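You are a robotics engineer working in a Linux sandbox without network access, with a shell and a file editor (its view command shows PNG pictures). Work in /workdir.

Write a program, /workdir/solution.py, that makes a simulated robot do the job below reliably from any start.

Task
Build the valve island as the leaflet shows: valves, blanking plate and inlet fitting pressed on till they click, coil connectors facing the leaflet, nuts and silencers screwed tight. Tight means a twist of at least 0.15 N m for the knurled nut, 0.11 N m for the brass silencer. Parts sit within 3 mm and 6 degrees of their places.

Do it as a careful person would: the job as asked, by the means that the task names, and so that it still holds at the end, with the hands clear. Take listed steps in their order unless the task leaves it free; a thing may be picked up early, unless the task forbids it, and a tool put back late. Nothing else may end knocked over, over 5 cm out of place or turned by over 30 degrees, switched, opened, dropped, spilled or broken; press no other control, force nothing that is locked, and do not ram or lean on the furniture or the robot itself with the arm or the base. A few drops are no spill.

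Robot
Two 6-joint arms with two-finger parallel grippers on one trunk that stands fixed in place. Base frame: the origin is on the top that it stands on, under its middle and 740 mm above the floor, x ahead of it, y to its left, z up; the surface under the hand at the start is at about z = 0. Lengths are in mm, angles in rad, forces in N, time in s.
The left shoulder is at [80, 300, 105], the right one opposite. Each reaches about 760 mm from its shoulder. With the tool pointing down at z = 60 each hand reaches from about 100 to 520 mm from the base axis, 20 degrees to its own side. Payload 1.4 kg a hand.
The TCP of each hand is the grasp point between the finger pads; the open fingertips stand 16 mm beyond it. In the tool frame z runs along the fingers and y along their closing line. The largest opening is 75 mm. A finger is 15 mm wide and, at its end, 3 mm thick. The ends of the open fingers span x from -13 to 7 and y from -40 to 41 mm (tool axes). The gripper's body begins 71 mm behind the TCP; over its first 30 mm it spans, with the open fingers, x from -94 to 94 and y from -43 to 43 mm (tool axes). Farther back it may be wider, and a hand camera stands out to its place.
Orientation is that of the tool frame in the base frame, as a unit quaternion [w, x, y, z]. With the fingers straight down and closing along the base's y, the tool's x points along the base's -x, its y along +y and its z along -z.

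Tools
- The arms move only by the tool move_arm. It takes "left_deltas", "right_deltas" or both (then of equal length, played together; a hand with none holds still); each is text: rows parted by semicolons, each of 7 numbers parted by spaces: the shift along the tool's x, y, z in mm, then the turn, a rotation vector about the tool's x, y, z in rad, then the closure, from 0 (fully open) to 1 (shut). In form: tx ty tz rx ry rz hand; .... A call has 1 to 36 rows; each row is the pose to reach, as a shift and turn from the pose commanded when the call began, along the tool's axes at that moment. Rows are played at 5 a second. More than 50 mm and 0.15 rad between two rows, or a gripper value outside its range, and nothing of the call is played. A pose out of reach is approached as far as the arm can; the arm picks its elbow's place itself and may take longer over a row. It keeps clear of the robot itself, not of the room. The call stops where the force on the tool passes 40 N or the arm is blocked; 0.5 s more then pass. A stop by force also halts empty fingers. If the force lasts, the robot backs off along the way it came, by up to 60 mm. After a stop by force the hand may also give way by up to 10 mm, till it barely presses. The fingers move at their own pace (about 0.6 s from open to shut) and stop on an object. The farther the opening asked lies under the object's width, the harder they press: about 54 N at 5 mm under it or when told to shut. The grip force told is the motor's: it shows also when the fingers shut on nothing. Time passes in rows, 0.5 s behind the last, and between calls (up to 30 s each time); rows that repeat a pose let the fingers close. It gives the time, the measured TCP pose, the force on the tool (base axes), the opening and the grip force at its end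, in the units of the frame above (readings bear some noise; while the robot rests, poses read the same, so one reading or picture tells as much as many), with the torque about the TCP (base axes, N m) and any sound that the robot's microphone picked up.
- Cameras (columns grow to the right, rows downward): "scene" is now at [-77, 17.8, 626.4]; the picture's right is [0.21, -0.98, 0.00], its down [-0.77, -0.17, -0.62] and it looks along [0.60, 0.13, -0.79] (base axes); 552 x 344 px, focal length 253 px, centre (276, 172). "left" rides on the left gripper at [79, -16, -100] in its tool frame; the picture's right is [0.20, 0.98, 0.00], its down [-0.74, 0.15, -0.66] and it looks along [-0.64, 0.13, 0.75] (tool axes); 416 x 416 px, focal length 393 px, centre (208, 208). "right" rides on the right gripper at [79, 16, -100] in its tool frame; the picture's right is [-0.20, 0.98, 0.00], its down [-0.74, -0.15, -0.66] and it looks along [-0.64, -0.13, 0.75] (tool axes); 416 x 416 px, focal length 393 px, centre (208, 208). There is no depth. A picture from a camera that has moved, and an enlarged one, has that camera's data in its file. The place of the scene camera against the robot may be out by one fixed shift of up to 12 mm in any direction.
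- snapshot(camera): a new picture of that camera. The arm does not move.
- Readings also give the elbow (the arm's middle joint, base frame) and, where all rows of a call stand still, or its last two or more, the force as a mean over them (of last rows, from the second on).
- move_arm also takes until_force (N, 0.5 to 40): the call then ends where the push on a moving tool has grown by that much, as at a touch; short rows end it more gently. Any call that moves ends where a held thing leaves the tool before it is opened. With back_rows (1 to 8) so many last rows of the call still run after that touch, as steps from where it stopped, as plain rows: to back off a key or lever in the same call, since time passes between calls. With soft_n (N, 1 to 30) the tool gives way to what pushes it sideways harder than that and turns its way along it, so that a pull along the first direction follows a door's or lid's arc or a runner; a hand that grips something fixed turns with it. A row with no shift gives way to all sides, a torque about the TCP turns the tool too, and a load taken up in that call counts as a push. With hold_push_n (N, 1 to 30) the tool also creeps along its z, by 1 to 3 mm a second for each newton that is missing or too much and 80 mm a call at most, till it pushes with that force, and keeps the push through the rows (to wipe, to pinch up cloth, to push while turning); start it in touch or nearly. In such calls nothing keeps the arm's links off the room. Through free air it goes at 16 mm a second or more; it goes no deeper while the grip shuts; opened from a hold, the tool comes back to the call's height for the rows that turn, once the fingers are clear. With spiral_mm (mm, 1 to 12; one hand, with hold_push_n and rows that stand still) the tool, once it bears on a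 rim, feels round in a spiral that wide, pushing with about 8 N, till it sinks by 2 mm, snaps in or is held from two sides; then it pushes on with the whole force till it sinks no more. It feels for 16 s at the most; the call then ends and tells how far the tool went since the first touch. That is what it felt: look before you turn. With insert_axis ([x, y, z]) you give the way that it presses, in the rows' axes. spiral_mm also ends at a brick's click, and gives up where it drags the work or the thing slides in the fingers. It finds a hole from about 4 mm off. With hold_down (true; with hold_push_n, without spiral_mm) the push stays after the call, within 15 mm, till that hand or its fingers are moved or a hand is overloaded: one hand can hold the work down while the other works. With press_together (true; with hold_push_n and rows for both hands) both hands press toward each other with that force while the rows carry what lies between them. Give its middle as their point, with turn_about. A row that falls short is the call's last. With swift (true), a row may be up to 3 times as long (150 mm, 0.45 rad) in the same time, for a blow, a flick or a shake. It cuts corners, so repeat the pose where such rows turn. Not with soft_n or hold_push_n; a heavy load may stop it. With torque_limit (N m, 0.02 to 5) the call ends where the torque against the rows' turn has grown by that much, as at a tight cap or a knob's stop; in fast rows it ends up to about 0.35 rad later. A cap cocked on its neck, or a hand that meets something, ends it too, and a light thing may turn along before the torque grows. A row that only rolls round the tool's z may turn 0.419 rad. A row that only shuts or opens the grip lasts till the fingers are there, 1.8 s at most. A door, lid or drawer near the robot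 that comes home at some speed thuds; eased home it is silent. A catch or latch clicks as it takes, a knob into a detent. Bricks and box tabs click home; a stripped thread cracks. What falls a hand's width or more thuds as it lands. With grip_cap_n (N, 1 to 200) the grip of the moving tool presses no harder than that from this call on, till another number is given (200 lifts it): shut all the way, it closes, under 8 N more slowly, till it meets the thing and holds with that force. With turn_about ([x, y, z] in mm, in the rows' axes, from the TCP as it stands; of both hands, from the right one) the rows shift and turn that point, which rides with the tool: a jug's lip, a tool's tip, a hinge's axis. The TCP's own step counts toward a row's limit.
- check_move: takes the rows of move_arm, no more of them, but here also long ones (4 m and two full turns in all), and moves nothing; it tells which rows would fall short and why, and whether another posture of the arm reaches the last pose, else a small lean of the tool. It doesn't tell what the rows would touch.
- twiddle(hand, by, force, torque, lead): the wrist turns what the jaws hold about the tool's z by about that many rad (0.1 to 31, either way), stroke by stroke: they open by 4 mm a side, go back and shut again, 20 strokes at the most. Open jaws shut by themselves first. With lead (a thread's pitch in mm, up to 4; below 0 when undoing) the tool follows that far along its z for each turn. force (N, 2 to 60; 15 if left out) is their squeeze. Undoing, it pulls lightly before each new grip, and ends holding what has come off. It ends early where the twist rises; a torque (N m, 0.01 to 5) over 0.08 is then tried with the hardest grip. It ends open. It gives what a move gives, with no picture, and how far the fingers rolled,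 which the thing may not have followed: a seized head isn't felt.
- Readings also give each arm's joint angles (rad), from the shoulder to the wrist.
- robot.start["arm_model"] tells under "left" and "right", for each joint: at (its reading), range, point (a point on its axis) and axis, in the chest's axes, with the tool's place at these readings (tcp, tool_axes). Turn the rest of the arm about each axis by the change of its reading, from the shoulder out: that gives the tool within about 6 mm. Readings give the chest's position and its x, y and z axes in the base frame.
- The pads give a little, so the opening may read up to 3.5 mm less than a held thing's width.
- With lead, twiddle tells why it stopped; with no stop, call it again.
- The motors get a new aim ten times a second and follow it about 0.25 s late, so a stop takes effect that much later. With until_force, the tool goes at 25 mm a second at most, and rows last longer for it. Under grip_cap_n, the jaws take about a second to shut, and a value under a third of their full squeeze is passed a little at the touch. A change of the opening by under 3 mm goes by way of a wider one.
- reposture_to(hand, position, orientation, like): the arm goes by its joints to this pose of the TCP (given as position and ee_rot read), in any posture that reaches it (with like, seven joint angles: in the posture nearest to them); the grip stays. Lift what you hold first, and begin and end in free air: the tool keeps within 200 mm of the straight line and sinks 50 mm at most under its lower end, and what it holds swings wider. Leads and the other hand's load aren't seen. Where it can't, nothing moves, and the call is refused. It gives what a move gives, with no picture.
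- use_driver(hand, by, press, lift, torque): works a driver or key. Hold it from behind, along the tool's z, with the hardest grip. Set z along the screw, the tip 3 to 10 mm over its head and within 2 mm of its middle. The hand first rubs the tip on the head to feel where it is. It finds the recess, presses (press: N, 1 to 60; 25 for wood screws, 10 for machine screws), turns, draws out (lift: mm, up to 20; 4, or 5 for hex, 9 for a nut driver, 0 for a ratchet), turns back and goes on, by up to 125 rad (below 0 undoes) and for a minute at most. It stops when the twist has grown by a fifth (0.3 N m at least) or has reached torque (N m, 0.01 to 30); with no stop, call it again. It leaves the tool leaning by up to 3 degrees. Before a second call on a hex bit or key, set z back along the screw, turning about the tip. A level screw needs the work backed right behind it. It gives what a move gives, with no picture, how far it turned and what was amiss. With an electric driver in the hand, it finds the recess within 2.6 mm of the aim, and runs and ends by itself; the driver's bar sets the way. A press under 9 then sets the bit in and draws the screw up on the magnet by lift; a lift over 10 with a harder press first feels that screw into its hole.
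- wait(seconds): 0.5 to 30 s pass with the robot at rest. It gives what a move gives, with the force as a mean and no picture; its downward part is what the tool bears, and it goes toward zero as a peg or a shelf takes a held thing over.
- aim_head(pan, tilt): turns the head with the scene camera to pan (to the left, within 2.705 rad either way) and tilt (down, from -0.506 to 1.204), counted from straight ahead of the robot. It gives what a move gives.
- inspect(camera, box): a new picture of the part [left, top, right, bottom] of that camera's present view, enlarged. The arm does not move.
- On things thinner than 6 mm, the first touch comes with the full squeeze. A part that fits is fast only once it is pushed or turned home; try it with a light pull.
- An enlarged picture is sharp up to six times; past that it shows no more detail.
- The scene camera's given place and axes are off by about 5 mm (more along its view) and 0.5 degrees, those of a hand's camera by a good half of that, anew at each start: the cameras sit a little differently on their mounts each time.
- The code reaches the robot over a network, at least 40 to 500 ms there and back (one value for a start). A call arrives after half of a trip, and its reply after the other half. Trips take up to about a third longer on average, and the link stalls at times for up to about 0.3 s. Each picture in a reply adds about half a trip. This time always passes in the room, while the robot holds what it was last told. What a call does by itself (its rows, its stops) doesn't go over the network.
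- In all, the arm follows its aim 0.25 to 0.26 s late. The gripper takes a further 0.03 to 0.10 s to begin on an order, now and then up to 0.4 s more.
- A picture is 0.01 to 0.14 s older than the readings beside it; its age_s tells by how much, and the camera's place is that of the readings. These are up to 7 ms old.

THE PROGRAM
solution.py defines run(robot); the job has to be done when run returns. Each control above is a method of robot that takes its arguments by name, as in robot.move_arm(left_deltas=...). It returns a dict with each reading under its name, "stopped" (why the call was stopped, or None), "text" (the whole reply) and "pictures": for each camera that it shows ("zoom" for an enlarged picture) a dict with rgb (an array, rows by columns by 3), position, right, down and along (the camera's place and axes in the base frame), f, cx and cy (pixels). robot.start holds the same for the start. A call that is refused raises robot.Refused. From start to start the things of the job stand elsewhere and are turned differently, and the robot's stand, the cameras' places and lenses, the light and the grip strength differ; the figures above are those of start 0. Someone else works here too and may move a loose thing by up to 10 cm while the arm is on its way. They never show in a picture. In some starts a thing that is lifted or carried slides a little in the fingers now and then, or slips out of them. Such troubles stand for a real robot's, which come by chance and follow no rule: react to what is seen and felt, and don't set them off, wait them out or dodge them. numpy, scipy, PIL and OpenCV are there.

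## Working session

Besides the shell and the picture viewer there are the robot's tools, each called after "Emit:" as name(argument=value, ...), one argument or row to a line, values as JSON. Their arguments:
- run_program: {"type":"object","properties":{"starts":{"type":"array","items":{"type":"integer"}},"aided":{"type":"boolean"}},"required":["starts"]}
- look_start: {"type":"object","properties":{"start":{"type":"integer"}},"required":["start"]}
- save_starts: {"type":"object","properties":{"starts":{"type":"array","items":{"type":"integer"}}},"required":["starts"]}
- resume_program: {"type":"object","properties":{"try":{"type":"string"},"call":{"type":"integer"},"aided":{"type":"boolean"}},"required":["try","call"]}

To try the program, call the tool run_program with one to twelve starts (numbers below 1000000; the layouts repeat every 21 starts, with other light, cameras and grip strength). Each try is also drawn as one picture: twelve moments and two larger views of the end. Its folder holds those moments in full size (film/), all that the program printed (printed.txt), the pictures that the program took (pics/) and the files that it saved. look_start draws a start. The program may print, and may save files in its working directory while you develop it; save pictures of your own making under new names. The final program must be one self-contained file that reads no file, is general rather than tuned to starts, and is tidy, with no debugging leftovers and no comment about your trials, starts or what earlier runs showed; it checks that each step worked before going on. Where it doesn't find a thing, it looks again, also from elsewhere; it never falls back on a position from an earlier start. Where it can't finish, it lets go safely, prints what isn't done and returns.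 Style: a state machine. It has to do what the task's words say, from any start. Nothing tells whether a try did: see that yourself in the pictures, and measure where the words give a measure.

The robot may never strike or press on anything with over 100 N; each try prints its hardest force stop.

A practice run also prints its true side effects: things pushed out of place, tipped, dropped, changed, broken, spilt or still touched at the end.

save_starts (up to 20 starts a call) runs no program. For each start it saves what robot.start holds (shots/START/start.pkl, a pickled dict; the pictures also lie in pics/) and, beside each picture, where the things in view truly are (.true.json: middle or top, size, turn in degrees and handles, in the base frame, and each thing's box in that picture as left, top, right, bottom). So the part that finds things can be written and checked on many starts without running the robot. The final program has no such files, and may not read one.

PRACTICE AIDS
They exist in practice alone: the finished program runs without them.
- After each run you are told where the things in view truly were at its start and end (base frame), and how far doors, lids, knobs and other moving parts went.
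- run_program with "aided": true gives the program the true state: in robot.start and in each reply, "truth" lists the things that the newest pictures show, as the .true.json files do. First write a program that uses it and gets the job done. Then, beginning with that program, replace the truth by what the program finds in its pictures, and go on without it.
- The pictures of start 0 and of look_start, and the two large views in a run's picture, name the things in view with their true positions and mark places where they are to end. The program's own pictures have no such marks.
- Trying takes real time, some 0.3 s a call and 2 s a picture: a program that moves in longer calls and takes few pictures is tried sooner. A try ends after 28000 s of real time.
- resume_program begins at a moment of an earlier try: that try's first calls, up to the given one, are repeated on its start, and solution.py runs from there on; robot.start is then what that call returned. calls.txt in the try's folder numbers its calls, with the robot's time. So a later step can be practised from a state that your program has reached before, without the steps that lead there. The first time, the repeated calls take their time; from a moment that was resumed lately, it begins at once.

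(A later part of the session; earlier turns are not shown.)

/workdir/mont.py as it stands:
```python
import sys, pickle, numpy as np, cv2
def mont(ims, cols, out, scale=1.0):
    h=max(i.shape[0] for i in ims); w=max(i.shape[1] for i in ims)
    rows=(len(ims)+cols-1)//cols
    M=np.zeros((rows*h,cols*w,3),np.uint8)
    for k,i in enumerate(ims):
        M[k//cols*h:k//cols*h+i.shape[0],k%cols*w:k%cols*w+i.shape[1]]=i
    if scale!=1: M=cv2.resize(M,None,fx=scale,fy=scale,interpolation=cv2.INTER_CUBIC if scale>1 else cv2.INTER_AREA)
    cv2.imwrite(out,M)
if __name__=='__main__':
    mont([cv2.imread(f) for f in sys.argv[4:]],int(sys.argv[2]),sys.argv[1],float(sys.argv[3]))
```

```bash
cd /workdir && cat src/c_parts.py; cat src/g_parts.py
```

```text
# ----------------------------------------------------------------------------------------------------------
# The things of the job. A part's frame lies in the middle of its underside.
# ----------------------------------------------------------------------------------------------------------

DECK = 40.0
STATIONS = -115.0 + 46.0 * np.arange(5)
EXHAUSTS, INLET = (-165.0, 165.0), 118.0
STEM_Y, COIL_HOLE_Y = 19.1, -6.0
VALVE_COLOURS = ("blue", "red", "green", "yellow")
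PIN_HOLES = [(circle(r, 0.3, 0, y, 12)[::-1], "black") for y, r in ((-20, 4.3), (20, 3.1))]


def manifold_shape():
    """Its x runs along it and its y toward the leaflet."""
    solids, marks = [box(-185, 185, -38, 38, 6, DECK, "steel")], []
    for x in STATIONS:
        marks.append((rectangle(x - 12.5, x + 12.5, -34, 34, DECK + 0.3), "black"))
        marks += [(circle(2.5, DECK + 0.3, x, y, 12), "steel") for y in (-9, 0, 9)]
        solids += [drum(r, DECK + 5, DECK + 7.2, "steel", x, y, r - 1.25, 12) for y, r in ((-20, 4), (20, 2.75))]
    for x in (*EXHAUSTS, INLET):
        marks += [(circle(5.25, DECK, x), "black"), (rectangle(x - 14, x + 14, -31.5, -22.5, DECK), "white")]
    return Shape(solids, marks)


def valve_shape(colour):
    return Shape([box(-12.9, 12.9, -35, 35, 0.4, 28, colour, 0.6), box(-12.9, 12.9, -34.5, 1.8, 28, 34, colour, 0.6),
                  drum(4.35, 28, 55.8, "chrome", y=STEM_Y, n=16), drum(3.85, 55.8, 64.2, "chrome", y=STEM_Y, n=16),
                  drum(3.85, 64.2, 66, "chrome", y=STEM_Y, top=3, n=16)],
                 [(rectangle(-11, 11, -31.1, -22.8, 34.1), "white"), (circle(2.85, 34.3, 0, -8, 12), "black"), *PIN_HOLES])


MANIFOLD = manifold_shape()
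SHAPES = {colour: valve_shape(colour) for colour in VALVE_COLOURS}
SHAPES["plate"] = Shape([box(-12.9, 12.9, -35, 35, 0.4, 16, "grey", 0.6)],
                        [(rectangle(-11, 11, -31.1, -22.8, 16.1), "white"), *PIN_HOLES])
SHAPES["coil"] = Shape([box(-12, 12, -22, 10, 0, 28, "black", 1), box(-8.5, 8.5, 10, 22, 4, 24, "orange", 1.5)],
                       [(circle(4.8, z, 0, COIL_HOLE_Y)[::way], "black") for z, way in ((28, 1), (0, -1))])
COLLAR = Shape([drum(8, 0, 4, "steel")], [(circle(5.2, 0)[::-1], "black")])
SHAPES["nut"] = Shape(COLLAR.solids + [drum(11.2, 4, 15.6, "steel")], COLLAR.marks + [(circle(5.2, 16), "black")])
SHAPES["silencer"] = Shape([drum(4.5, 0, 9.5, "brass"), hexagon(18.2, 9.5, 17.2, "brass"),
                            drum(8.45, 17.2, 40.9, "bronze", top=8), drum(8, 40.9, 43, "bronze", top=6.5)])
SHAPES["fitting"] = Shape([drum(4.8, 1.5, 14.6, "chrome"), hexagon(17.5, 14.6, 20.7, "chrome"),
                           drum(8.83, 20.7, 36.5, "azure"), drum(8.3, 36.9, 39.7, "azure")],
                          [(circle(3.9, 40), "black")])
MAIN_COLOUR = {"plate": "grey", "coil": "black", "nut": "steel", "silencer": "bronze", "fitting": "azure",
               **{colour: colour for colour in VALVE_COLOURS}}
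COUNTS = {kind: {"coil": 4, "nut": 4, "silencer": 2}.get(kind, 1) for kind in SHAPES}
WEIGHTS = {"plate": 0.7, "coil": 0.7, "silencer": 0.4, "fitting": 0.2, "nut": 0.2, **dict.fromkeys(VALVE_COLOURS, 1.3)}
ROUND, REVERSIBLE = ("nut", "silencer", "fitting"), ("nut", "coil")

MANIFOLD_BASE, OUTLETS = Shape([box(-208, 208, -32, 32, 0, 9, "black")]), Shape([box(-135, 89, -53, -38, 12, 32, "blue")])
RACK = Shape([box(-75, 75, -16, 16, 0, 24, "steel")], [(circle(5.5, 24, x), "black") for x in (-45, 0, 45)])
SHEET, SHEET_SLOPE = Shape([box(-210, 210, 0, 298, -1, 0)]), 60 * DEG
EASEL = Shape([Solid(*([(x, y, z), (x, 195, z), (x, 195, 266), (x, 148, 266)] for x in (-210, 210)), colour)
               for y, z, colour in ((-2, 0, "white"), (20, 39, "any"))])
BACK_BOARD = Shape([box(-720, 720, 468, 500, 0, 600)])
POLE = Shape([drum(50, 0, 12, n=12), box(-33, 33, -33, 33, 12, 75),
              Solid(circle(20, 0, n=8), circle(18, 560, -150, n=8))])


@functools.lru_cache(maxsize=None)
def rest_poses(kind):
    """The ways in which a part can lie on the table with its middle over the origin; upright comes first."""
    ups = [(0, 0, 1), (1, 0, 0), (0, 0.51, -0.86) if kind in VALVE_COLOURS else (0, 1e-6, -1)]
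    ups += [] if kind in ROUND else [(-1, 0, 0), (0, 1, 0), (0, -1, 0)]
    shape, turns = SHAPES[kind], [align(unit(np.array(up, float)), UP) for up in ups]
    return [pose(R, np.r_[-(R @ shape.centre)[:2], 0 if R[2, 2] == 1 else -lowest([(shape, pose(R))])]) for R in turns]


def twins(kind):
    """The turns of a part after which it looks much the same; the first is none."""
    axes = {"plate": (0, 1, 2), "coil": (1,), "nut": (0,)}.get(kind, ())
    centre = 9.8 * UP if kind == "nut" else SHAPES[kind].centre
    return [pose()] + [about(rot(math.pi * np.eye(3)[axis]), centre) for axis in axes]


def finger_shape(width):
    """The fingers at this opening, in the tool's frame; the two tips come first."""
    def ring(side, z, inner, outer):
        return [(x, side * (width / 2 + y), z) for x, y in (*inner, *outer)]

    tips, roots = [], []
    for side in (-1, 1):
        end = ring(side, 16, [(-4, -0.1), (7, -0.1)], [(5, 3.6), (-4, 3.6)])
        pad = ring(side, -11, [(-30.8, 0.5), (7, 0.5)], [(7, 7.7), (-22, 7.7)])
        root = ring(side, -60, [(-75, 0.5), (7, 0.5)], [(7, 26), (-65, 26)])
        tips.append(Solid(end, pad))
        roots.append(Solid(pad, root))
    return Shape(tips + roots)


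def fingertip_outline(width):
    """The fingertips against the background, as the hand's camera sees them."""
    corners = [(7, 7.3, -11), (5.5, 3.3, 15.6), (5.5, 2, 16.4), (6.3, 0, 15.8), (-4, -0.1, 16), (-30.8, 0.5, -11)]
    return Outline([[(x, side * (width / 2 + y), z) for x, y, z in corners] for side in (-1, 1)])


GRIPPER = Shape([box(-99, 8, -43, 43, -92, -58), drum(32, -200, -92, x=-44, n=8)])
CAMERAS = {side: Shape([box(-13, 13, -14, 14, -15, 15).moved(pose(ry(-40 * DEG), (90, y, -115))),
                        Solid(rectangle(-17, -13, -12, 12, -136), rectangle(78, 88, y - 10, y + 10, -112))])
           for side, y in (("left", -18), ("right", 18))}
FOOT = Shape([box(-36, 36, -100, 100, 0, 8), drum(40, 8, 60, n=12), drum(58, 60, 140, n=12)])
LINKS = [Shape([box(-36, 36, -38, 38, -36, 264)]),
         Shape([box(-98, 45, -50, 50, -45, 90), box(-92, -28, -33, 33, 90, 278)]),
         Shape([box(-72, 34, -42, 42, -34, 108)])]




# ----------------------------------------------------------------------------------------------------------
# Finding the loose parts
# ----------------------------------------------------------------------------------------------------------

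# Each material's tones against the table's: in full light, in shade, and their spread. Chrome mirrors any.
MATERIALS = {
    "table": ((0.12, 0, 0), (-0.6, 0.02, 0), (0.12, 0.05, 0.03)),
    "white": ((0.45, -0.33, -0.03), (0.9, -0.35, -0.03), (0.18, 0.06, 0.03)),
    "steel": ((0.1, -0.37, -0.035), (-0.25, -0.1, -0.01), (0.28, 0.06, 0.03)),
    "grey": ((-0.3, -0.35, -0.05), (-0.8, -0.15, -0.03), (0.15, 0.06, 0.03)),
    "black": ((-0.8, -0.3, -0.04), (-1.5, 0.05, 0), (0.22, 0.13, 0.045)),
    "blue": ((-0.25, -1.25, -0.07), (-1.05, -0.7, -0.11), (0.25, 0.15, 0.06)),
    "azure": ((0.2, -1.15, 0), (-0.7, -1.0, -0.09), (0.2, 0.15, 0.06)),
    "green": ((-0.4, -0.58, 0.48), (-1.15, -0.2, 0.33), (0.25, 0.13, 0.1)),
    "red": ((-0.45, 0.7, -0.47), (-1.2, 0.9, -0.4), (0.25, 0.18, 0.07)),
    "orange": ((-0.1, 0.6, -0.24), (-0.9, 0.65, -0.17), (0.2, 0.15, 0.05)),
    "yellow": ((-0.15, 0.75, 0.32), (-0.85, 1.1, 0.38), (0.25, 0.2, 0.08)),
    "bronze": ((0.15, 0.28, 0.08), (-0.8, 0.4, 0.09), (0.2, 0.07, 0.03)),
    "brass": ((-0.2, 0.5, 0.15), (-0.9, 0.9, 0.24), (0.3, 0.18, 0.06)),
}
COLOURLESS = ("white", "steel", "grey", "black")

# From these qualities on, a find may be a part, is one, and plainly lies flat on the table.
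DOUBTFUL, CERTAIN, PLAIN = 0.1, 0.22, 0.42

# From these qualities on, a find on or against other things is worth a closer look, and is a part.
STRAY_LIKELY, STRAY_FOUND = 0.3, 0.55

# How far a part that rests on the table may be shifted and turned from a guess.
ON_TABLE = (3, 3, 0.5, 0.004, 0.004, 0.08)


def table_colour(picture, M):
    """The table's colour to this camera, taken from beside the manifold."""
    pixels = plane_pixels(picture, M, np.arange(-220, 221, 6), np.r_[-130:-70:4, 65:100:4]).reshape(-1, 2)
    colours = sample(picture.rgb, pixels[None, picture.shows(pixels)])[0] + 1.0
    colours = colours[colours[:, 0] > 0.6 * np.percentile(colours[:, 0], 80)]
    return np.median(colours, 0).astype(np.float32)


def fill(canvas, pixels, value):
    cv2.fillConvexPoly(canvas, cv2.convexHull((pixels.clip(-2e4, 2e4) * 16).astype(np.int32)), value, shift=4)


def window(image, corner, shape):
    return cv2.warpAffine(image, np.c_[np.eye(2), -corner], tuple(shape[::-1]), flags=cv2.INTER_NEAREST)


def disc(radius):
    return cv2.getStructuringElement(cv2.MORPH_ELLIPSE, (2 * int(radius) + 1,) * 2)


class Evidence:
    """For each material, a map of how much each pixel speaks for it (up to 1) or against it (down to -1)."""

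    def __init__(self, picture, table, centre, known):
        self.full, self.known = picture, known
        self.picture = picture = picture.reduced(min(1.0, 0.8 / picture.scale(centre)))
        self.scale = picture.scale(centre)
        ratio = picture.rgb / table
        tones = np.log(ratio + 0.05) @ TONES
        bare = (np.abs(tones[..., 1:]) < [0.12, 0.06]).all(-1, keepdims=True) * ratio[..., 1:2] ** 2 + np.float32(1e-5)
        around = (2 * int(45 * self.scale) + 1,) * 2
        ratio = ratio * cv2.blur(bare, around)[..., None] / cv2.blur((ratio - 1) * (bare - 1e-5) + bare, around)
        tones = np.log((ratio + 0.12) / 1.12) @ TONES
        likely = {}
        for name, (light, shade, spread) in MATERIALS.items():
            x, way = ((tones - light) / spread).astype(np.float32), np.float32(np.subtract(shade, light) / spread)
            x -= np.clip(x @ way / (way @ way), 0, 1)[..., None] * way
            likely[name] = (1 + np.sum(x * x, -1) / 5) ** -3
        likely["steel"] = np.maximum(likely["steel"], 0.8 * likely["white"])
        best = np.max(list(likely.values()), 0) + 0.02
        table = likely.pop("table") / best
        self.for_, self.table = {name: p / best for name, p in likely.items()}, table
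        self.for_["chrome"] = np.maximum(self.for_["steel"], 0.3 * (1 - table))
        self.covered, self.maps = np.zeros(table.shape, bool), {}
        self.discount_known()

    def discount_known(self):
        """Strikes out the known things, and what is too wide for a part."""
        for shape, T, margin in self.known:
            self.explain(shape, T, margin)
        wide = cv2.morphologyEx(np.uint8((self.table < 0.5) & ~self.covered), cv2.MORPH_OPEN, disc(32 * self.scale))
        self.strike(cv2.dilate(wide, disc(3 * self.scale)) > 0, COLOURLESS)

    def strike(self, mask, names):
        self.covered |= mask
        self.maps = {}
        for name in names:
            self.for_[name][mask] = 0

    def explain(self, shape, T, margin):
        """Takes away what a known thing accounts for."""
        for colour in {s.colour for s in shape.solids}:
            mask = np.zeros(self.table.shape, np.uint8)
            for solid in shape.solids:
                corners = apply(T, solid.corners)
                if solid.colour == colour and ((corners - self.picture.eye) @ self.picture.camera[:3, 2]).max() > 30:
                    fill(mask, self.picture.project(corners), 1)
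            if mask.any():
                names = self.for_ if colour == "any" else (*COLOURLESS, colour or "black")
                self.strike(cv2.dilate(mask, disc(margin * self.scale + 0.5)) > 0, names)

    def __getitem__(self, name):
        if name not in self.maps:
            strange = (1 - np.maximum(self.for_[name], self.table)) * ~self.covered
            self.maps[name] = self.for_[name] - (name != "chrome") * (self.table + 0.3 * strange)
        return self.maps[name]

    def paint(self, shape, T):
        """The shape's materials, a small canvas with their numbers from 1 on, and its corner in the picture."""
        eye, k = apply(inv(T), self.picture.eye), shape.stack_axis
        patches = [(s.corners, s.colour) for s in sorted(shape.solids, key=lambda s: -abs(eye[k] - s.centre[k]))]
        patches = [(self.picture.project(apply(T, ring)), name) for ring, name in patches + shape.seen_marks(eye)]
        pixels, names = np.vstack([p for p, _ in patches]), sorted({name for _, name in patches})
        corner = np.floor(pixels.min(0))
        canvas = np.zeros((pixels.max(0) - corner + 2).clip(1, 400).astype(int)[::-1], np.uint8)
        for patch, name in patches:
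            fill(canvas, patch - corner - 0.4 * unit(patch - patch.mean(0)), names.index(name) + 1)
        return names, canvas, corner

    def slid(self, shape, T, n):
        """A shape's scores in mm2 as it is slid in the picture by up to n pixels, and its area."""
        names, canvas, corner = self.paint(shape, T)
        scores = sum(cv2.matchTemplate(window(self[name], corner - n, np.add(canvas.shape, 2 * n)),
                                       np.float32(canvas == i + 1), cv2.TM_CCORR) for i, name in enumerate(names))
        return scores / self.scale ** 2, np.count_nonzero(canvas) / self.scale ** 2

    def match(self, shape, T, span=0.0):
        """Slides a shape over the table by up to span mm. Gives its best score, its area and its pose there."""
        n, middle = int(span * self.scale), apply(T, shape.centre)
        scores, area = self.slid(shape, T, n)
        moved = self.picture.on_level(self.picture.project(middle) + cv2.minMaxLoc(scores)[3] - n, middle[2]) - middle
        return scores.max(), area, shift(*moved) @ T

    def stands_out(self, shape, T):
        """From 0 to 1, how far the shape is ringed by bare table."""
        (_, canvas, corner), n = self.paint(shape, T), int(5 * self.scale) + 2
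        inside = np.pad(np.uint8(canvas > 0), n)
        ring = cv2.dilate(inside, disc(n)) > cv2.dilate(inside, disc(n / 2))
        return float(window(self.table, corner - n, ring.shape)[ring].mean()) if ring.any() else 0.0

    def denies(self, shape, T):
        """Whether the picture shows bare table where the shape should be."""
        _, canvas, corner = self.paint(shape, T)
        return canvas.any() and window(self.table, corner, canvas.shape)[canvas > 0].mean() > 0.75

    def patches(self, kind):
        """How much of this part's colour there is round each pixel."""
        return cv2.GaussianBlur(self[MAIN_COLOUR[kind]].clip(0), (0, 0), 0.25 * SHAPES[kind].radius * self.scale)

    def seeds(self, kind):
        """The places over the table where there is a patch of this part's colour."""
        shape, blurred = SHAPES[kind], self.patches(kind)
        peaks = (blurred > 0.3) & (blurred >= cv2.dilate(blurred, disc(0.7 * shape.radius * self.scale)))
        return self.picture.on_level(np.argwhere(peaks)[:, ::-1], min(0.7 * shape.high[2], 22))


class Novelty(Evidence):
    """Evidence for a part that may lie in front of known things: where these show, they count like the table."""

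    def discount_known(self):
        picture, names, patches = self.picture, ["table", "any", *self.for_], []
        for shape, T, _ in self.known:
            rings = [(s.corners, s.colour) for s in shape.solids] + shape.seen_marks(apply(inv(T), picture.eye))
            patches += [(apply(T, ring), name if name and shape not in (EASEL, OUTLETS) else "any") for ring, name in rings]
        canvas = np.zeros(self.table.shape, np.uint8)
        for ring, name in sorted(patches, key=lambda p: (round(p[0][:, 2].max(), 1), -norm(p[0].mean(0) - picture.eye))):
            if ((ring - picture.eye) @ picture.camera[:3, 2]).max() > 30:
                fill(canvas, picture.project(ring), names.index(name))
        expected = {name: cv2.dilate(np.uint8(canvas == i), disc(2 * self.scale + 0.5)) for i, name in enumerate(names)}
        self.strike(expected["any"] > 0, self.for_)
        self.table = np.max([self.table * ~self.covered] + [p * expected[name] for name, p in self.for_.items()], 0)
        self.for_ = {name: np.maximum(p, 0.3 * (1 - self.table) * ~self.covered) if name in COLOURLESS else p
                     for name, p in self.for_.items()}


class Part:
    """A loose part as it was last seen: the area in mm2 that spoke for it, and how well it fitted, from 0 to 1."""

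    checked = spaced = stray = False

    def __init__(self, kind, T, score, quality):
        self.kind, self.shape, self.T, self.score, self.quality = kind, SHAPES[kind], T, score, quality

    @property
    def middle(self):
        return apply(self.T, self.shape.centre)

    @property
    def merit(self):
        return self.score * self.quality

    def confirm(self, close_up, covers):
        """A find that shows little of its colour counts all the same if an enlarged picture shows its edges."""
        fit = fit_edges(self.shape, self.T, [close_up], ON_TABLE, covers, reach=3, rounds=6)
        trace("confirm", self.kind, self.quality, self.middle, fit.support, fit.count)
        show("confirm", close_up, [(self.shape, fit.T)], covers)
        if fit.support * min(1, fit.count / 90) > 0.7:
            self.T, self.quality = fit.T, PLAIN

    def flip(self):
        """Takes a coil or a nut to lie the other way up on the same spot."""
        T = self.T @ twins(self.kind)[1]
        self.T = shift(z=lowest([(self.shape, self.T)]) - lowest([(self.shape, T)])) @ T

    def overlaps(self, other):
        return norm(self.middle - other.middle) < 14 or gap([(self.shape, self.T)], [(other.shape, other.T)], 0) < -3


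def telltale(kind, T, picture, covers):
    """How plainly a close-up shows what tells a part's way up: a nut's collar, or the lettering high on a coil's back."""
    if kind == "nut":
        return slide_scores(COLLAR, T, picture, 0.1, 0.3, [*covers, (SHAPES[kind], T, -0.5)])[0].max()
    back = T @ pose(rx(math.pi / 2), (0, -22, 17.8))
    line = sample(picture.tones[..., 0], plane_pixels(picture, back, np.arange(-7, 7, 0.4), np.arange(-1.2, 1.3, 0.4)))
    return np.median(np.abs(np.diff(line)).max(0)) * (unit(apply(inv(back), picture.eye))[2] > 0.3)


def guess_poses(evidence, kind, seed):
    """The few ways to lie near the seed that suit the picture's colours best."""
    shape, guesses = SHAPES[kind], []
    for rest in rest_poses(kind):
        yaws = [0] if kind in ROUND and abs(rest[2, 2]) > 0.9 else np.arange(12) * 30 * DEG
        guesses += [evidence.match(shape, pose(rz(yaw), seed * [1, 1, 0]) @ rest, 8 + 0.5 * shape.radius) for yaw in yaws]
    guesses.sort(key=lambda g: -g[0])
    poses = []
    for score, area, T in [g for g in guesses if upright(g[2])][:3] + [g for g in guesses if not upright(g[2])][:8]:
        if score > 0.12 * area and score > (0.5 if upright(T) else 0.75) * guesses[0][0]:
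            for step in (0,) if kind in ROUND and abs(T[2, 2]) > 0.9 else (10, 4):
                turned = [about(rz(a * DEG), apply(T, shape.centre)) @ T for a in {-step, 0, step}]
                T = max((evidence.match(shape, U, 5) for U in turned), key=lambda g: g[0])[2]
            if all(norm(offset(T, other)[3:]) > 15 * DEG for other in poses):
                poses.append(T)
    return poses


def upright(T):
    return T[2, 2] > 0.95


def rate(evidence, kind, fit, odds):
    score, area, _ = evidence.match(SHAPES[kind], fit.T)
    score *= fit.support * odds * (1 if upright(fit.T) else 0.75)
    ring = min(1.0, evidence.stands_out(SHAPES[kind], fit.T) / 0.6)
    return Part(kind, fit.T, score, score / max(area, 1) * ring ** (1.5 if MAIN_COLOUR[kind] in COLOURLESS else 0.5))


def find_parts(evidence, kinds, centre, radius, expected):
    """The parts of these kinds that lie on the table and reach to within a radius of the centre.

    A part is more likely to lie as it is expected to than in any other way.
    """
    guesses, found = [(p.kind, evidence.match(p.shape, p.T, 14)[2], 1.2) for p in expected], []
    for kind in kinds:
        for seed in evidence.seeds(kind):
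            if norm((seed - centre)[:2]) < radius + SHAPES[kind].radius:
                guesses += [(kind, T, 1) for T in guess_poses(evidence, kind, seed)]
    candidates = [(kind, fit_edges(SHAPES[kind], T, [evidence.full], ON_TABLE, evidence.known, reach=3, rounds=4), odds)
                  for kind, T, odds in guesses]
    while True:
        parts = [rate(evidence, *candidate) for candidate in candidates]
        parts = [p for p in parts if p.quality > DOUBTFUL and not any(p.overlaps(other) for other in found)]
        if not parts:
            return found
        found.append(max(parts, key=lambda p: p.score))
        evidence.explain(found[-1].shape, found[-1].T, 2)


def match_views(views, shape, T, span):
    """Shifts a shape by up to span mm to where its colours and edges suit several pictures best. Gives score and pose."""
    middle, total = apply(T, shape.centre), 0
    steps = np.mgrid[(slice(-span, span, (int(span) | 1) * 1j + 2j),) * 3].reshape(3, -1).T
    steps = steps[norm(steps) <= span]
    for view in views:
        edges = slide_scores(shape, T, view.picture, span, 1)[0]
        colours, area = view.slid(shape, T, len(edges) // 2)
        slides = view.picture.project(middle + steps) - view.picture.project(middle)
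        total = total + sample(edges + 0.5 * colours / max(area, 1), slides[None] + len(edges) // 2)[0]
    return total.max() / len(views), shift(*steps[total.argmax()]) @ T


def guess_stray(views, kind, seed):
    """The few poses near the seed, of all the ways that a part can be turned, that suit the pictures best."""
    shape, guesses = SHAPES[kind], []
    ups = [up for up in itertools.product((-1, 1e-6, 1), repeat=3) if norm(up) > 0.5]
    for up in ry(np.linspace(1e-6, math.pi - 1e-6, 7))[..., 2] if kind in ROUND else unit(np.array(ups)):
        for yaw in range(0, 1 if kind in ROUND and abs(up[2]) > 0.99 else 360, 15 if np.abs(up).max() > 0.99 else 30):
            R = rz(yaw * DEG) @ align(up, UP)
            guesses.append(match_views(views, shape, pose(R, seed - R @ shape.centre), 10 + 0.3 * shape.radius))
    guesses = sorted(guesses, key=lambda guess: -guess[0])[:10]
    for step, axis in itertools.product((12, 6), np.eye(3)):
        guesses = [max(guess, *(match_views(views, shape, about(rot(axis * a * DEG), apply(guess[1], shape.centre)) @ guess[1], 4)
                                for a in (-step, step)), key=lambda guess: guess[0]) for guess in guesses]
    return guesses


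def stray_seeds(views, kind, centre, span, fixed):
    """The places on or by the table and the fixed things at which several pictures show something new of a part's colour."""
    radius = SHAPES[kind].radius
    points = centre * [1, 1, 0] + np.mgrid[-span:span + 1:5, -span:span + 1:5, 8:140:5].reshape(3, -1, 27).transpose(1, 2, 0)
    pixels = [view.picture.project(points) for view in views]
    colour = np.sort([sample(view.patches(kind), p) * view.picture.shows(p) for view, p in zip(views, pixels)], 0)
    worth = (colour[-2] + colour.mean(0)) / 2
    worth, points = worth[worth > 0.1], points[worth > 0.1]
    room = np.min([points[:, 2]] + [other.distance(apply(inv(T), points)) for other, T, _ in fixed], 0)
    worth[(room < 3) | (room > 0.7 * radius + 5)] = 0
    while worth.any():
        seed = points[worth.argmax()]
        worth[norm(points - seed) < radius + 8] = 0
        yield seed


def find_strays(views, kind, centre, fixed, span):
    """What may be a part that lies in any way on or against other things, from pictures of several sides; the best first."""
    shape, covers, pictures = SHAPES[kind], [(other, T, -0.3) for other, T, _ in fixed], [view.full for view in views]
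    seeds, found = itertools.islice(stray_seeds(views, kind, centre, span, fixed), int(2 + span / shape.radius / 2)), []
    guesses = sorted((guess for seed in seeds for guess in guess_stray(views, kind, seed)), key=lambda guess: -guess[0])
    for (_, T), twin in itertools.product(guesses[:12], twins(kind)):
        T = fit_edges(shape, T @ twin, pictures, [5, 5, 5, 0.15, 0.15, 0.15], covers, reach=4, rounds=7).T
        fits = [fit_edges(shape, T, [picture], [1, 1, 1, 0.01, 0.01, 0.01], covers, 2, rounds=3) for picture in pictures]
        support = sum(f.support * f.count for f in fits) / (sum(f.count for f in fits) + 15)
        room = min(gap([(shape, T)], fixed, 12), lowest([(shape, T)]))
        found.append(Part(kind, T, support * views[0].match(shape, T)[1], support - 0.03 * max(abs(room) - 3, 0)))
    found.sort(key=lambda part: -part.quality)
    return [part for i, part in enumerate(found) if not any(map(part.overlaps, found[:i]))]
```

```bash
cd /workdir && ls runs/044_start142/o0{49,5[0-6]}* | tr '\n' ' ' | sed 's/runs\/044_start142\///g'; python3 mont.py tmp/a.png 5 0.75 $(ls runs/044_start142/o0{49,5[0-6]}* | grep -v "sight\|island" | head -20)
```

```text
o0496_confirm.jpg o0496_examine.jpg o0499_examine.jpg o0504_locate.jpg o0507_locate.jpg o0514_load.jpg o0519_load.jpg o0526_examine.jpg o0531_locate.jpg o0535_locate.jpg o0540_load.jpg o0544_load.jpg o0552_examine.jpg o0556_locate.jpg o0559_locate.jpg o0564_load.jpg o0569_sight.jpg 
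```

View /workdir/tmp/a.png

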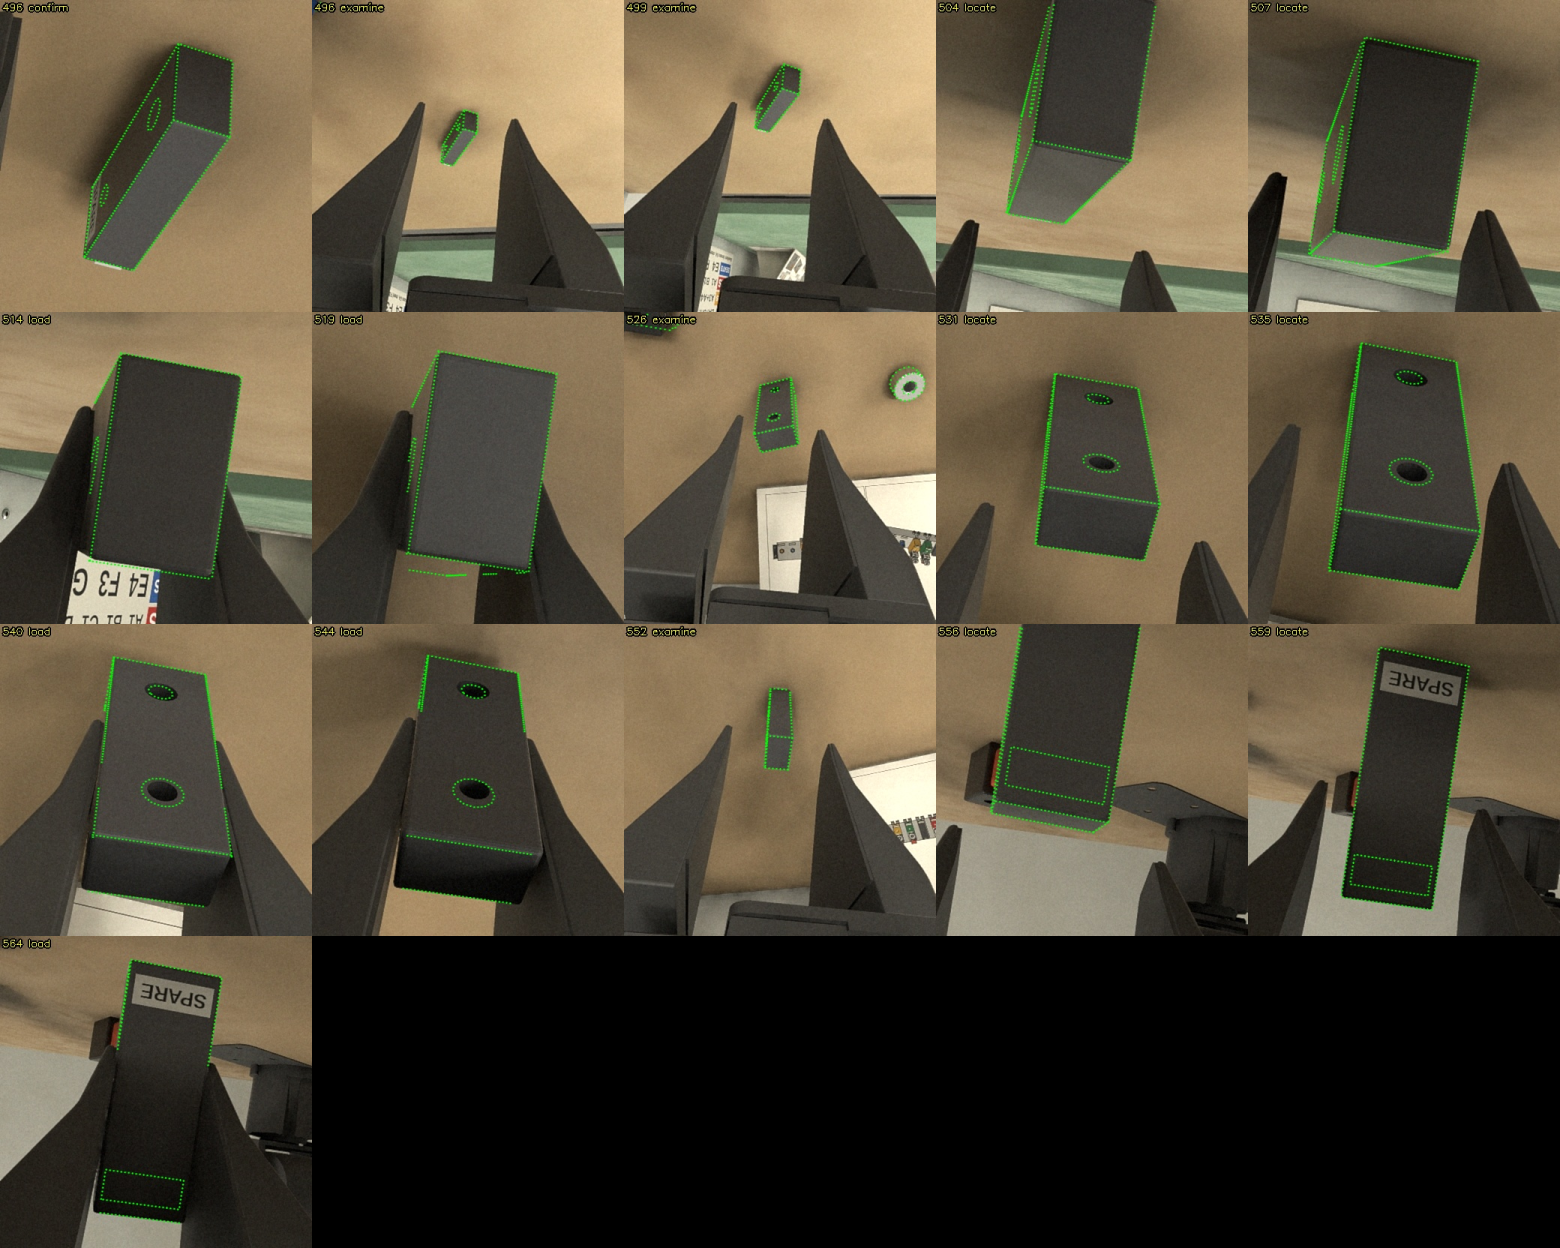

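```bash
cd /workdir && cat src/b_shapes.py; sed -n 60,212p src/d_fit.py; cat dv.py
```

```text
# ----------------------------------------------------------------------------------------------------------
# Shapes
# ----------------------------------------------------------------------------------------------------------

class Solid:
    """A convex body between two rings of corners. A smooth one shows its side edges only as an outline."""

    def __init__(self, low, high, colour=None, smooth=False, fillet=0.0):
        low, high = np.asarray(low, float), np.asarray(high, float)
        n = len(low)
        self.corners, self.colour, self.smooth, self.fillet = np.vstack([low, high]), colour, smooth, fillet
        self.centre = self.corners.mean(0)
        self.radius = norm(self.corners - self.centre).max()
        self.faces = [[i, (i + 1) % n, n + (i + 1) % n, n + i] for i in range(n)]
        self.faces += [list(range(n)), list(range(n, 2 * n))]
        planes = []
        for face in self.faces:
            ring = self.corners[face]
            normal = unit(np.cross(ring - ring[0], np.roll(ring, -1, 0) - ring[0]).sum(0))
            normal = normal * np.sign(normal @ (ring.mean(0) - self.centre))
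            planes.append([*normal, (ring @ normal).max()])
        self.planes = np.array(planes)
        edges = [(i, (i + 1) % n, i, n, 0) for i in range(n)]
        edges += [(n + i, n + (i + 1) % n, i, n + 1, 0) for i in range(n)]
        edges += [(i, n + i, i, (i - 1) % n, int(smooth)) for i in range(n)]
        self.edges = np.array(edges)

    def moved(self, T):
        return Solid(*np.split(apply(T, self.corners), 2), self.colour, self.smooth, self.fillet)

    def facing(self, eye):
        return self.planes[:, :3] @ eye > self.planes[:, 3]

    def seen_edges(self, eye):
        """For each edge in sight: its two ends, and the shift to where its rounding makes it appear."""
        front = self.facing(eye)
        a, b = front[self.edges[:, 2]], front[self.edges[:, 3]]
        seen = np.where(self.edges[:, 4], a ^ b, a | b)
        ends, normals = self.corners[self.edges[seen, :2]], self.planes[self.edges[seen, 2:4], :3].sum(1)
        outward = np.cross(ends[:, 1] - ends[:, 0], ends[:, 0] - eye)
        outward = np.where((a ^ b)[seen, None], outward * np.sign(np.sum(outward * normals, 1))[:, None], normals)
        return np.concatenate([ends, (self.fillet * (unit(outward) - normals))[:, None]], 1)

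    def hides(self, points, eye, grow):
        """Which points this body, grown on all sides, hides from the eye."""
        hidden = np.zeros(len(points), bool)
        rays = points - eye
        near = norm(np.cross(unit(rays), self.centre - eye)) < self.radius + 2 * max(grow, 0)
        if near.any():
            room = self.planes[:, 3] + grow - self.planes[:, :3] @ eye
            pace = rays[near] @ self.planes[:, :3].T
            t = room / np.where(np.abs(pace) < 1e-9, 1e-9, pace)
            enter = np.where(pace <= -1e-9, t, 0).max(1)
            hidden[near] = enter < np.where(pace > -1e-9, t, 1).min(1).clip(None, 1)
        return hidden


def rectangle(x0, x1, y0, y1, z):
    return np.array([[x0, y0, z], [x1, y0, z], [x1, y1, z], [x0, y1, z]], float)


def circle(r, z, x=0.0, y=0.0, n=24, phase=0.0):
    a = phase + np.arange(n) * 2 * math.pi / n
    r = r / math.cos(math.pi / n) ** (0.7 if n > 6 else 1)
    return np.c_[x + r * np.cos(a), y + r * np.sin(a), np.full(n, float(z))]


def box(x0, x1, y0, y1, z0, z1, colour=None, fillet=0.0):
    return Solid(rectangle(x0, x1, y0, y1, z0), rectangle(x0, x1, y0, y1, z1), colour, fillet=fillet)


def drum(r, z0, z1, colour=None, x=0.0, y=0.0, top=None, n=24):
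    return Solid(circle(r, z0, x, y, n), circle(top or r, z1, x, y, n), colour, smooth=True)


def hexagon(flats, z0, z1, colour):
    return Solid(*(circle(flats / 2, z, n=6, phase=math.pi / 2) for z in (z0, z1)), colour)


class Shape:
    """Solids, with flat marks on them: rings that run counter-clockwise as seen from outside, and a colour."""

    def __init__(self, solids, marks=()):
        self.solids, self.marks = list(solids), list(marks)
        self.corners = np.vstack([s.corners for s in self.solids])
        self.low, self.high = self.corners.min(0), self.corners.max(0)
        self.centre = (self.low + self.high) / 2
        self.radius = norm(self.corners - self.centre).max()
        self.mark_normals = [np.cross(r[1] - r[0], r[2] - r[1]) for r, _ in self.marks]
        self.stack_axis = np.ptp([s.centre for s in self.solids], axis=0).argmax()

    def rim(self):
        """Points all along the edges."""
        spacing = 3 + self.radius / 20
        points = np.vstack([np.linspace(a, b, int(norm(b - a) / spacing) + 2)
                            for s in self.solids for a, b in s.corners[s.edges[:, :2]]])
        points = np.vstack([self.corners, points])
        return points[np.unique(np.round(points / 2.5), axis=0, return_index=True)[1]]

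    def distance(self, points):
        """A lower bound of each point's distance; below zero inside."""
        return functools.reduce(np.minimum, ((s.planes[:, :3] @ points.T - s.planes[:, 3:]).max(0) for s in self.solids))

    def seen_marks(self, eye):
        return [m for m, normal in zip(self.marks, self.mark_normals) if normal @ (eye - m[0][0]) > 0]

    def seen_edges(self, eye):
        rings = [np.stack([ring, np.roll(ring, -1, 0), 0 * ring], 1) for ring, _ in self.seen_marks(eye)]
        return np.concatenate([s.seen_edges(eye) for s in self.solids] + rings)

    def hides(self, points, eye, grow):
        hidden = np.zeros(len(points), bool)
        if (norm(np.cross(unit(points - eye), self.centre - eye)) < self.radius + 2 * max(grow, 0)).any():
            for solid in self.solids:
                hidden |= solid.hides(points, eye, grow)
        return hidden


class Outline:
    """Lines through rows of points that are in sight from anywhere; it is fitted like a shape."""

    def __init__(self, lines):
        self.edges = np.array([(a, b, 0 * a) for line in np.array(lines, float) for a, b in zip(line, line[1:])])

    def seen_edges(self, eye):
        return self.edges

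    def hides(self, points, eye, grow):
        return np.zeros(len(points), bool)


def gap(things, others, most=30.0):
    """The least distance between two lists of (shape, pose), as far as it is under most."""
    for (a, A, *_), (b, B, *_) in itertools.product(things, others):
        between = A[:3, :3] @ a.centre + A[:3, 3] - B[:3, :3] @ b.centre - B[:3, 3]
        if between @ between < (a.radius + b.radius + most) ** 2:
            D = inv(B) @ A
            for shape, points in ((b, apply(D, a.rim)), (a, (b.rim - D[:3, 3]) @ D[:3, :3])):
                points = points[((points > shape.low - max(most, 0)) & (points < shape.high + max(most, 0))).all(1)]
                if len(points):
                    most = min(most, shape.distance(points).min())
    return most


def lowest(things):
    return min((shape.corners @ T[2, :3]).min() + T[2, 3] for shape, T in things)


def sample(image, pixels):
    return cv2.remap(image, np.asarray(pixels, np.float32), None, cv2.INTER_LINEAR, borderMode=cv2.BORDER_REPLICATE)


def edge_points(shape, T, picture, covers=(), spacing=5.0):
    """Points on the edges that the picture should show, and the edges' directions, in the shape's frame.

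    covers: (shape, pose, margin) of the things that may be in the way.
    """
    eye = apply(inv(T), picture.eye)
    edges = shape.seen_edges(eye)
    way = edges[:, 1] - edges[:, 0]
    nearest = np.clip(np.sum((eye - edges[:, 0]) * way, 1) / np.sum(way * way, 1), 0, 1)
    sight = edges[:, 0] + nearest[:, None] * way - eye
    share = norm(np.cross(way, unit(sight))) * picture.f / norm(sight) / spacing
    ends = np.cumsum(share)
    stops = np.arange(0.5, ends[-1])
    which = np.searchsorted(ends, stops)
    points = edges[which, 1] - way[which] * ((ends[which] - stops) / share[which])[:, None]
    keep = picture.shows(picture.project(apply(T, points)), 3)
    points, which = points[keep], which[keep]
    keep = ~shape.hides(points, eye, -0.08)
    for other, place, margin in (*covers, *picture.covers):
        keep &= ~other.hides(apply(inv(place) @ T, points), apply(inv(place), picture.eye), margin)
    return points[keep] + edges[which[keep], 2], unit(way[which[keep]])


def edge_normals(picture, points, ways):
    pixels = picture.project(points)
    along = unit(picture.project(points + 0.1 * ways) - pixels)
    return pixels, np.c_[-along[:, 1], along[:, 0]]


def find_steps(picture, pixels, normals, reach):
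    """The three strongest steps in tone across each edge point: their offsets in pixels and their strengths."""
    across = np.arange(-reach - 2, reach + 3)
    line = pixels[:, None] + across[None, :, None] * normals[:, None]
    side = np.c_[normals[:, 1], -normals[:, 0]][:, None]
    profile = sum(sample(picture.tones, line + k * side) for k in (-1.6, 0, 1.6)) / 3
    step = norm(profile[:, 2:] - profile[:, :-2])
    before, here, after = step[:, :-2], step[:, 1:-1], step[:, 2:]
    strength = np.where((here >= before) & (here > after), here, 0)
    place = across[2:-2] + 0.5 * (before - after) / np.minimum(before - 2 * here + after, -1e-6)
    best = np.argsort(-strength, 1)[:, :3]
    return np.take_along_axis(place, best, 1), np.take_along_axis(strength, best, 1)


class Fit:
    """A fitted pose, the share of the edge points that found an edge, their number, and the pose's spread."""

    def __init__(self, T, support, count, spread):
        self.T, self.support, self.count, self.spread = T, support, count, spread


def fit_edges(shape, T, pictures, sigma, covers=(), reach=2.5, prior=None, rounds=5):
    """Moves the pose T till the shape's edges lie on those of the pictures.

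    sigma: the spread of the prior pose (three shifts, three turns), or its 6 x 6 inverse covariance.
    reach: how far, in mm, the edges may lie from where T puts them.
    """
    prior = T if prior is None else prior
    sigma = np.asarray(sigma, float)
    stiffness = sigma if sigma.ndim == 2 else np.diag(sigma ** -2.0)
    normal_matrix, support, count = stiffness, 0.0, 0
    for turn in range(rounds):
        views = []
        for picture in pictures:
            points, ways = edge_points(shape, T, picture, covers)
            if len(points) < 4:
                continue
            world = apply(T, points)
            pixels, normals = edge_normals(picture, world, ways @ T[:3, :3].T)
            scale = picture.scale(world.mean(0))
            fine = max(0.6, 0.1 * scale)
            width = fine * max(reach * scale / 2 / fine, 1) ** (1 - turn / max(rounds - 1, 1))
            places, strengths = find_steps(picture, pixels, normals, int(2.2 * width + 2))
            merit = np.clip((strengths - 0.02) / 0.06, 0, 1) * np.clip(strengths / 0.25, 0, 1) ** 0.5
            views.append((picture, points, pixels, normals, places, merit, width, fine))
        if not views:
            break
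        for _ in range(3):
            normal_matrix, gradient = stiffness.copy(), -stiffness @ offset(T, prior)
            found = count = 0
            for picture, points, pixels, normals, places, merit, width, fine in views:
                world = apply(T, points)
                now = picture.project(world)
                misses = places - np.sum((now - pixels) * normals, 1)[:, None]
                weights = merit / (1 + (misses / width) ** 2 / 2) ** 2
                pick = weights.argmax(1)[:, None]
                miss, weight = (np.take_along_axis(a, pick, 1)[:, 0] for a in (misses, weights))
                depth = (world - picture.eye) @ picture.camera[:3, 2]
                pull = np.c_[normals * picture.f, -np.sum(normals * (now - picture.middle), 1)]
                pull = pull @ picture.camera[:3, :3].T / depth[:, None]
                J = np.c_[pull, np.cross(world - T[:3, 3], pull)]
                found += np.sum((np.abs(miss) < 2 * fine) & (weight > 0.02))
                count += len(miss)
                weight = weight / (1.5 * width) ** 2
                normal_matrix += J.T @ (J * weight[:, None])
                gradient += J.T @ (weight * miss)
            T = nudge(T, np.linalg.solve(normal_matrix, gradient))
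            support = found / count
    return Fit(T, support, count, np.linalg.inv(normal_matrix))


@functools.lru_cache(maxsize=4)
def edge_maps(picture, k):
    """For twelve directions, how plainly an edge runs across them at each pixel of the picture made k times smaller."""
    tones = picture.tones[:picture.size[1] // k * k, :picture.size[0] // k * k]
    small = cv2.resize(tones, tuple(picture.size // k), interpolation=cv2.INTER_AREA)
    gx, gy = (cv2.Sobel(small, cv2.CV_32F, *d, scale=0.25) for d in ((1, 0), (0, 1)))
    across = np.array([norm(gx * math.cos(a) + gy * math.sin(a)) for a in np.arange(12) * math.pi / 12])
    return np.clip(across - 1.5 * np.roll(across, 6, 0), 0, None) / (across + 0.15)


def slide_scores(shape, T, picture, span, grain, covers=()):
    """How well the shape's edges meet the picture's when slid by up to span mm, in steps of about grain mm.

    Gives the scores and, for each, the slide in pixels.
    """
    points, ways = edge_points(shape, T, picture, covers, spacing=7.0)
    if len(points) < 10:
        return np.zeros((1, 1)), np.zeros((1, 1, 2))
    world = apply(T, points)
    pixels, normals = edge_normals(picture, world, ways @ T[:3, :3].T)
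    scale = picture.scale(world.mean(0))
    k = max(1, int(round(grain * scale)))
    n = int(span * scale / k) + 1
    maps = np.pad(edge_maps(picture, k), [(0,), (n + 1,), (n + 1,)])
    bins = np.round(np.arctan2(normals[:, 1], normals[:, 0]) * 12 / math.pi).astype(int) % 12
    scores = np.zeros((2 * n + 1, 2 * n + 1), np.float32)
    for (u, v), b in zip(((pixels + 0.5) // k).astype(int) + 1, bins):
        scores += maps[b][v:v + 2 * n + 1, u:u + 2 * n + 1]
    steps = np.arange(-n, n + 1) * k
    return scores / len(points), np.dstack(np.meshgrid(steps, steps))


def swing(T, picture, point, slide):
    """T turned about the camera, so that a point moves in the picture by slide."""
    R = align(unit(point - picture.eye), unit(picture.rays(picture.project(point) + slide)))
    return pose(R, picture.eye - R @ picture.eye) @ T


def zoom_box(whole, points, margin):
    """The part of a camera's whole view that holds the points and a margin in mm, enlarged six times at most."""
    points = np.atleast_2d(points)
    pixels = whole.project(points)
    grow = margin * whole.scale(points.mean(0))
    low, high = (pixels.min(0) - grow).clip(0, whole.size), (pixels.max(0) + grow).clip(0, whole.size)
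    half = whole.size / 2 * np.clip(((high - low) / whole.size).max(), 1 / 6, 1)
    centre = ((low + high) / 2).clip(half, whole.size - half)
    return [int(round(v)) for v in (*(centre - half), *(centre + half))]


"""offline access to the records of dev runs"""
import os; os.environ['OPENBLAS_NUM_THREADS']='1'
import glob
for _f in sorted(glob.glob('/workdir/src/*.py'))+['/workdir/devtail.py']: exec(compile(open(_f).read(),_f,'exec'))
np.set_printoptions(precision=2,suppress=True,linewidth=200)
from mont import mont
def trace(*a): print(*map(_fmt,a))
def show(*a): pass
class _R: Refused=KeyError
_S['robot']=_R
def rd(r): return sorted(glob.glob('/workdir/runs/*'+r))[-1]+'/'
def job(r,n): _R.start=pickle.load(open(rd(r)+'start.pkl','rb')); return _load(rd(r)+'c%04d.pkl'%n)[0]
def recf(fn):
    d=_load(fn); d['pic']=Picture({'rgb':cv2.imdecode(d['png'],1),'f':d['f'],'cx':d['middle'][0]+.5,'cy':d['middle'][1]+.5},d['camera']); return d
def rec(r,n): return recf(glob.glob(rd(r)+'r%04d_*'%n)[0])
def overlay(pic,items,covers=(),k=1,gain=1.2):
    im=cv2.resize((pic.rgb[...,::-1]*gain).clip(0,255).astype('u1'),None,fx=k,fy=k,interpolation=cv2.INTER_CUBIC)
    for it in items:
        pts,_=edge_points(it[0],it[1],pic,covers)
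        for u in pic.project(apply(it[1],pts)):
            u=(u+.5)*k-.5
            cv2.circle(im,(int(u[0]*16),int(u[1]*16)),10,it[2] if len(it)>2 else (0,255,0),-1,cv2.LINE_AA,4)
    return im
def label(im,t):
    cv2.putText(im,str(t),(3,14),0,.45,(0,0,0),3); cv2.putText(im,str(t),(3,14),0,.45,(0,255,255),1); return im
import json
def pics(r,a=0,b=10**9):
    """(call, file) of the saved pictures"""
    fs=sorted(glob.glob(rd(r)+'pics/*.png'),key=lambda f:int(os.path.basename(f).split('_')[0])); fs=[f for f in fs if not os.path.basename(f).startswith('000_')]
    ns=[int(l.split()[0]) for l in open(rd(r)+'calls.txt') if re.search(r's (snapshot|inspect)',l)]
    assert len(ns)==len(fs),(len(ns),len(fs))
    return [(n,f) for n,f in zip(ns,fs) if a<=n<=b]
def picdata(f):
    j=json.load(open(f[:-3]+'json')); j['rgb']=cv2.imread(f)[...,::-1]; return j
def pp(d):
    p=Picture({'rgb':cv2.imdecode(d['png'],1),'f':d['f'],'cx':d['middle'][0]+.5,'cy':d['middle'][1]+.5},d['camera']); p.covers=d['covers']; return p
def grid(ims,cols,k=1,fn='tmp/a.png'):
    ims=[cv2.resize(i,None,fx=k,fy=k,interpolation=cv2.INTER_AREA) for i in ims]; ims+=[ims[0]*0]*(-len(ims)%cols)
    cv2.imwrite(fn,np.vstack([np.hstack(ims[i:i+cols]) for i in range(0,len(ims),cols)]))
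```

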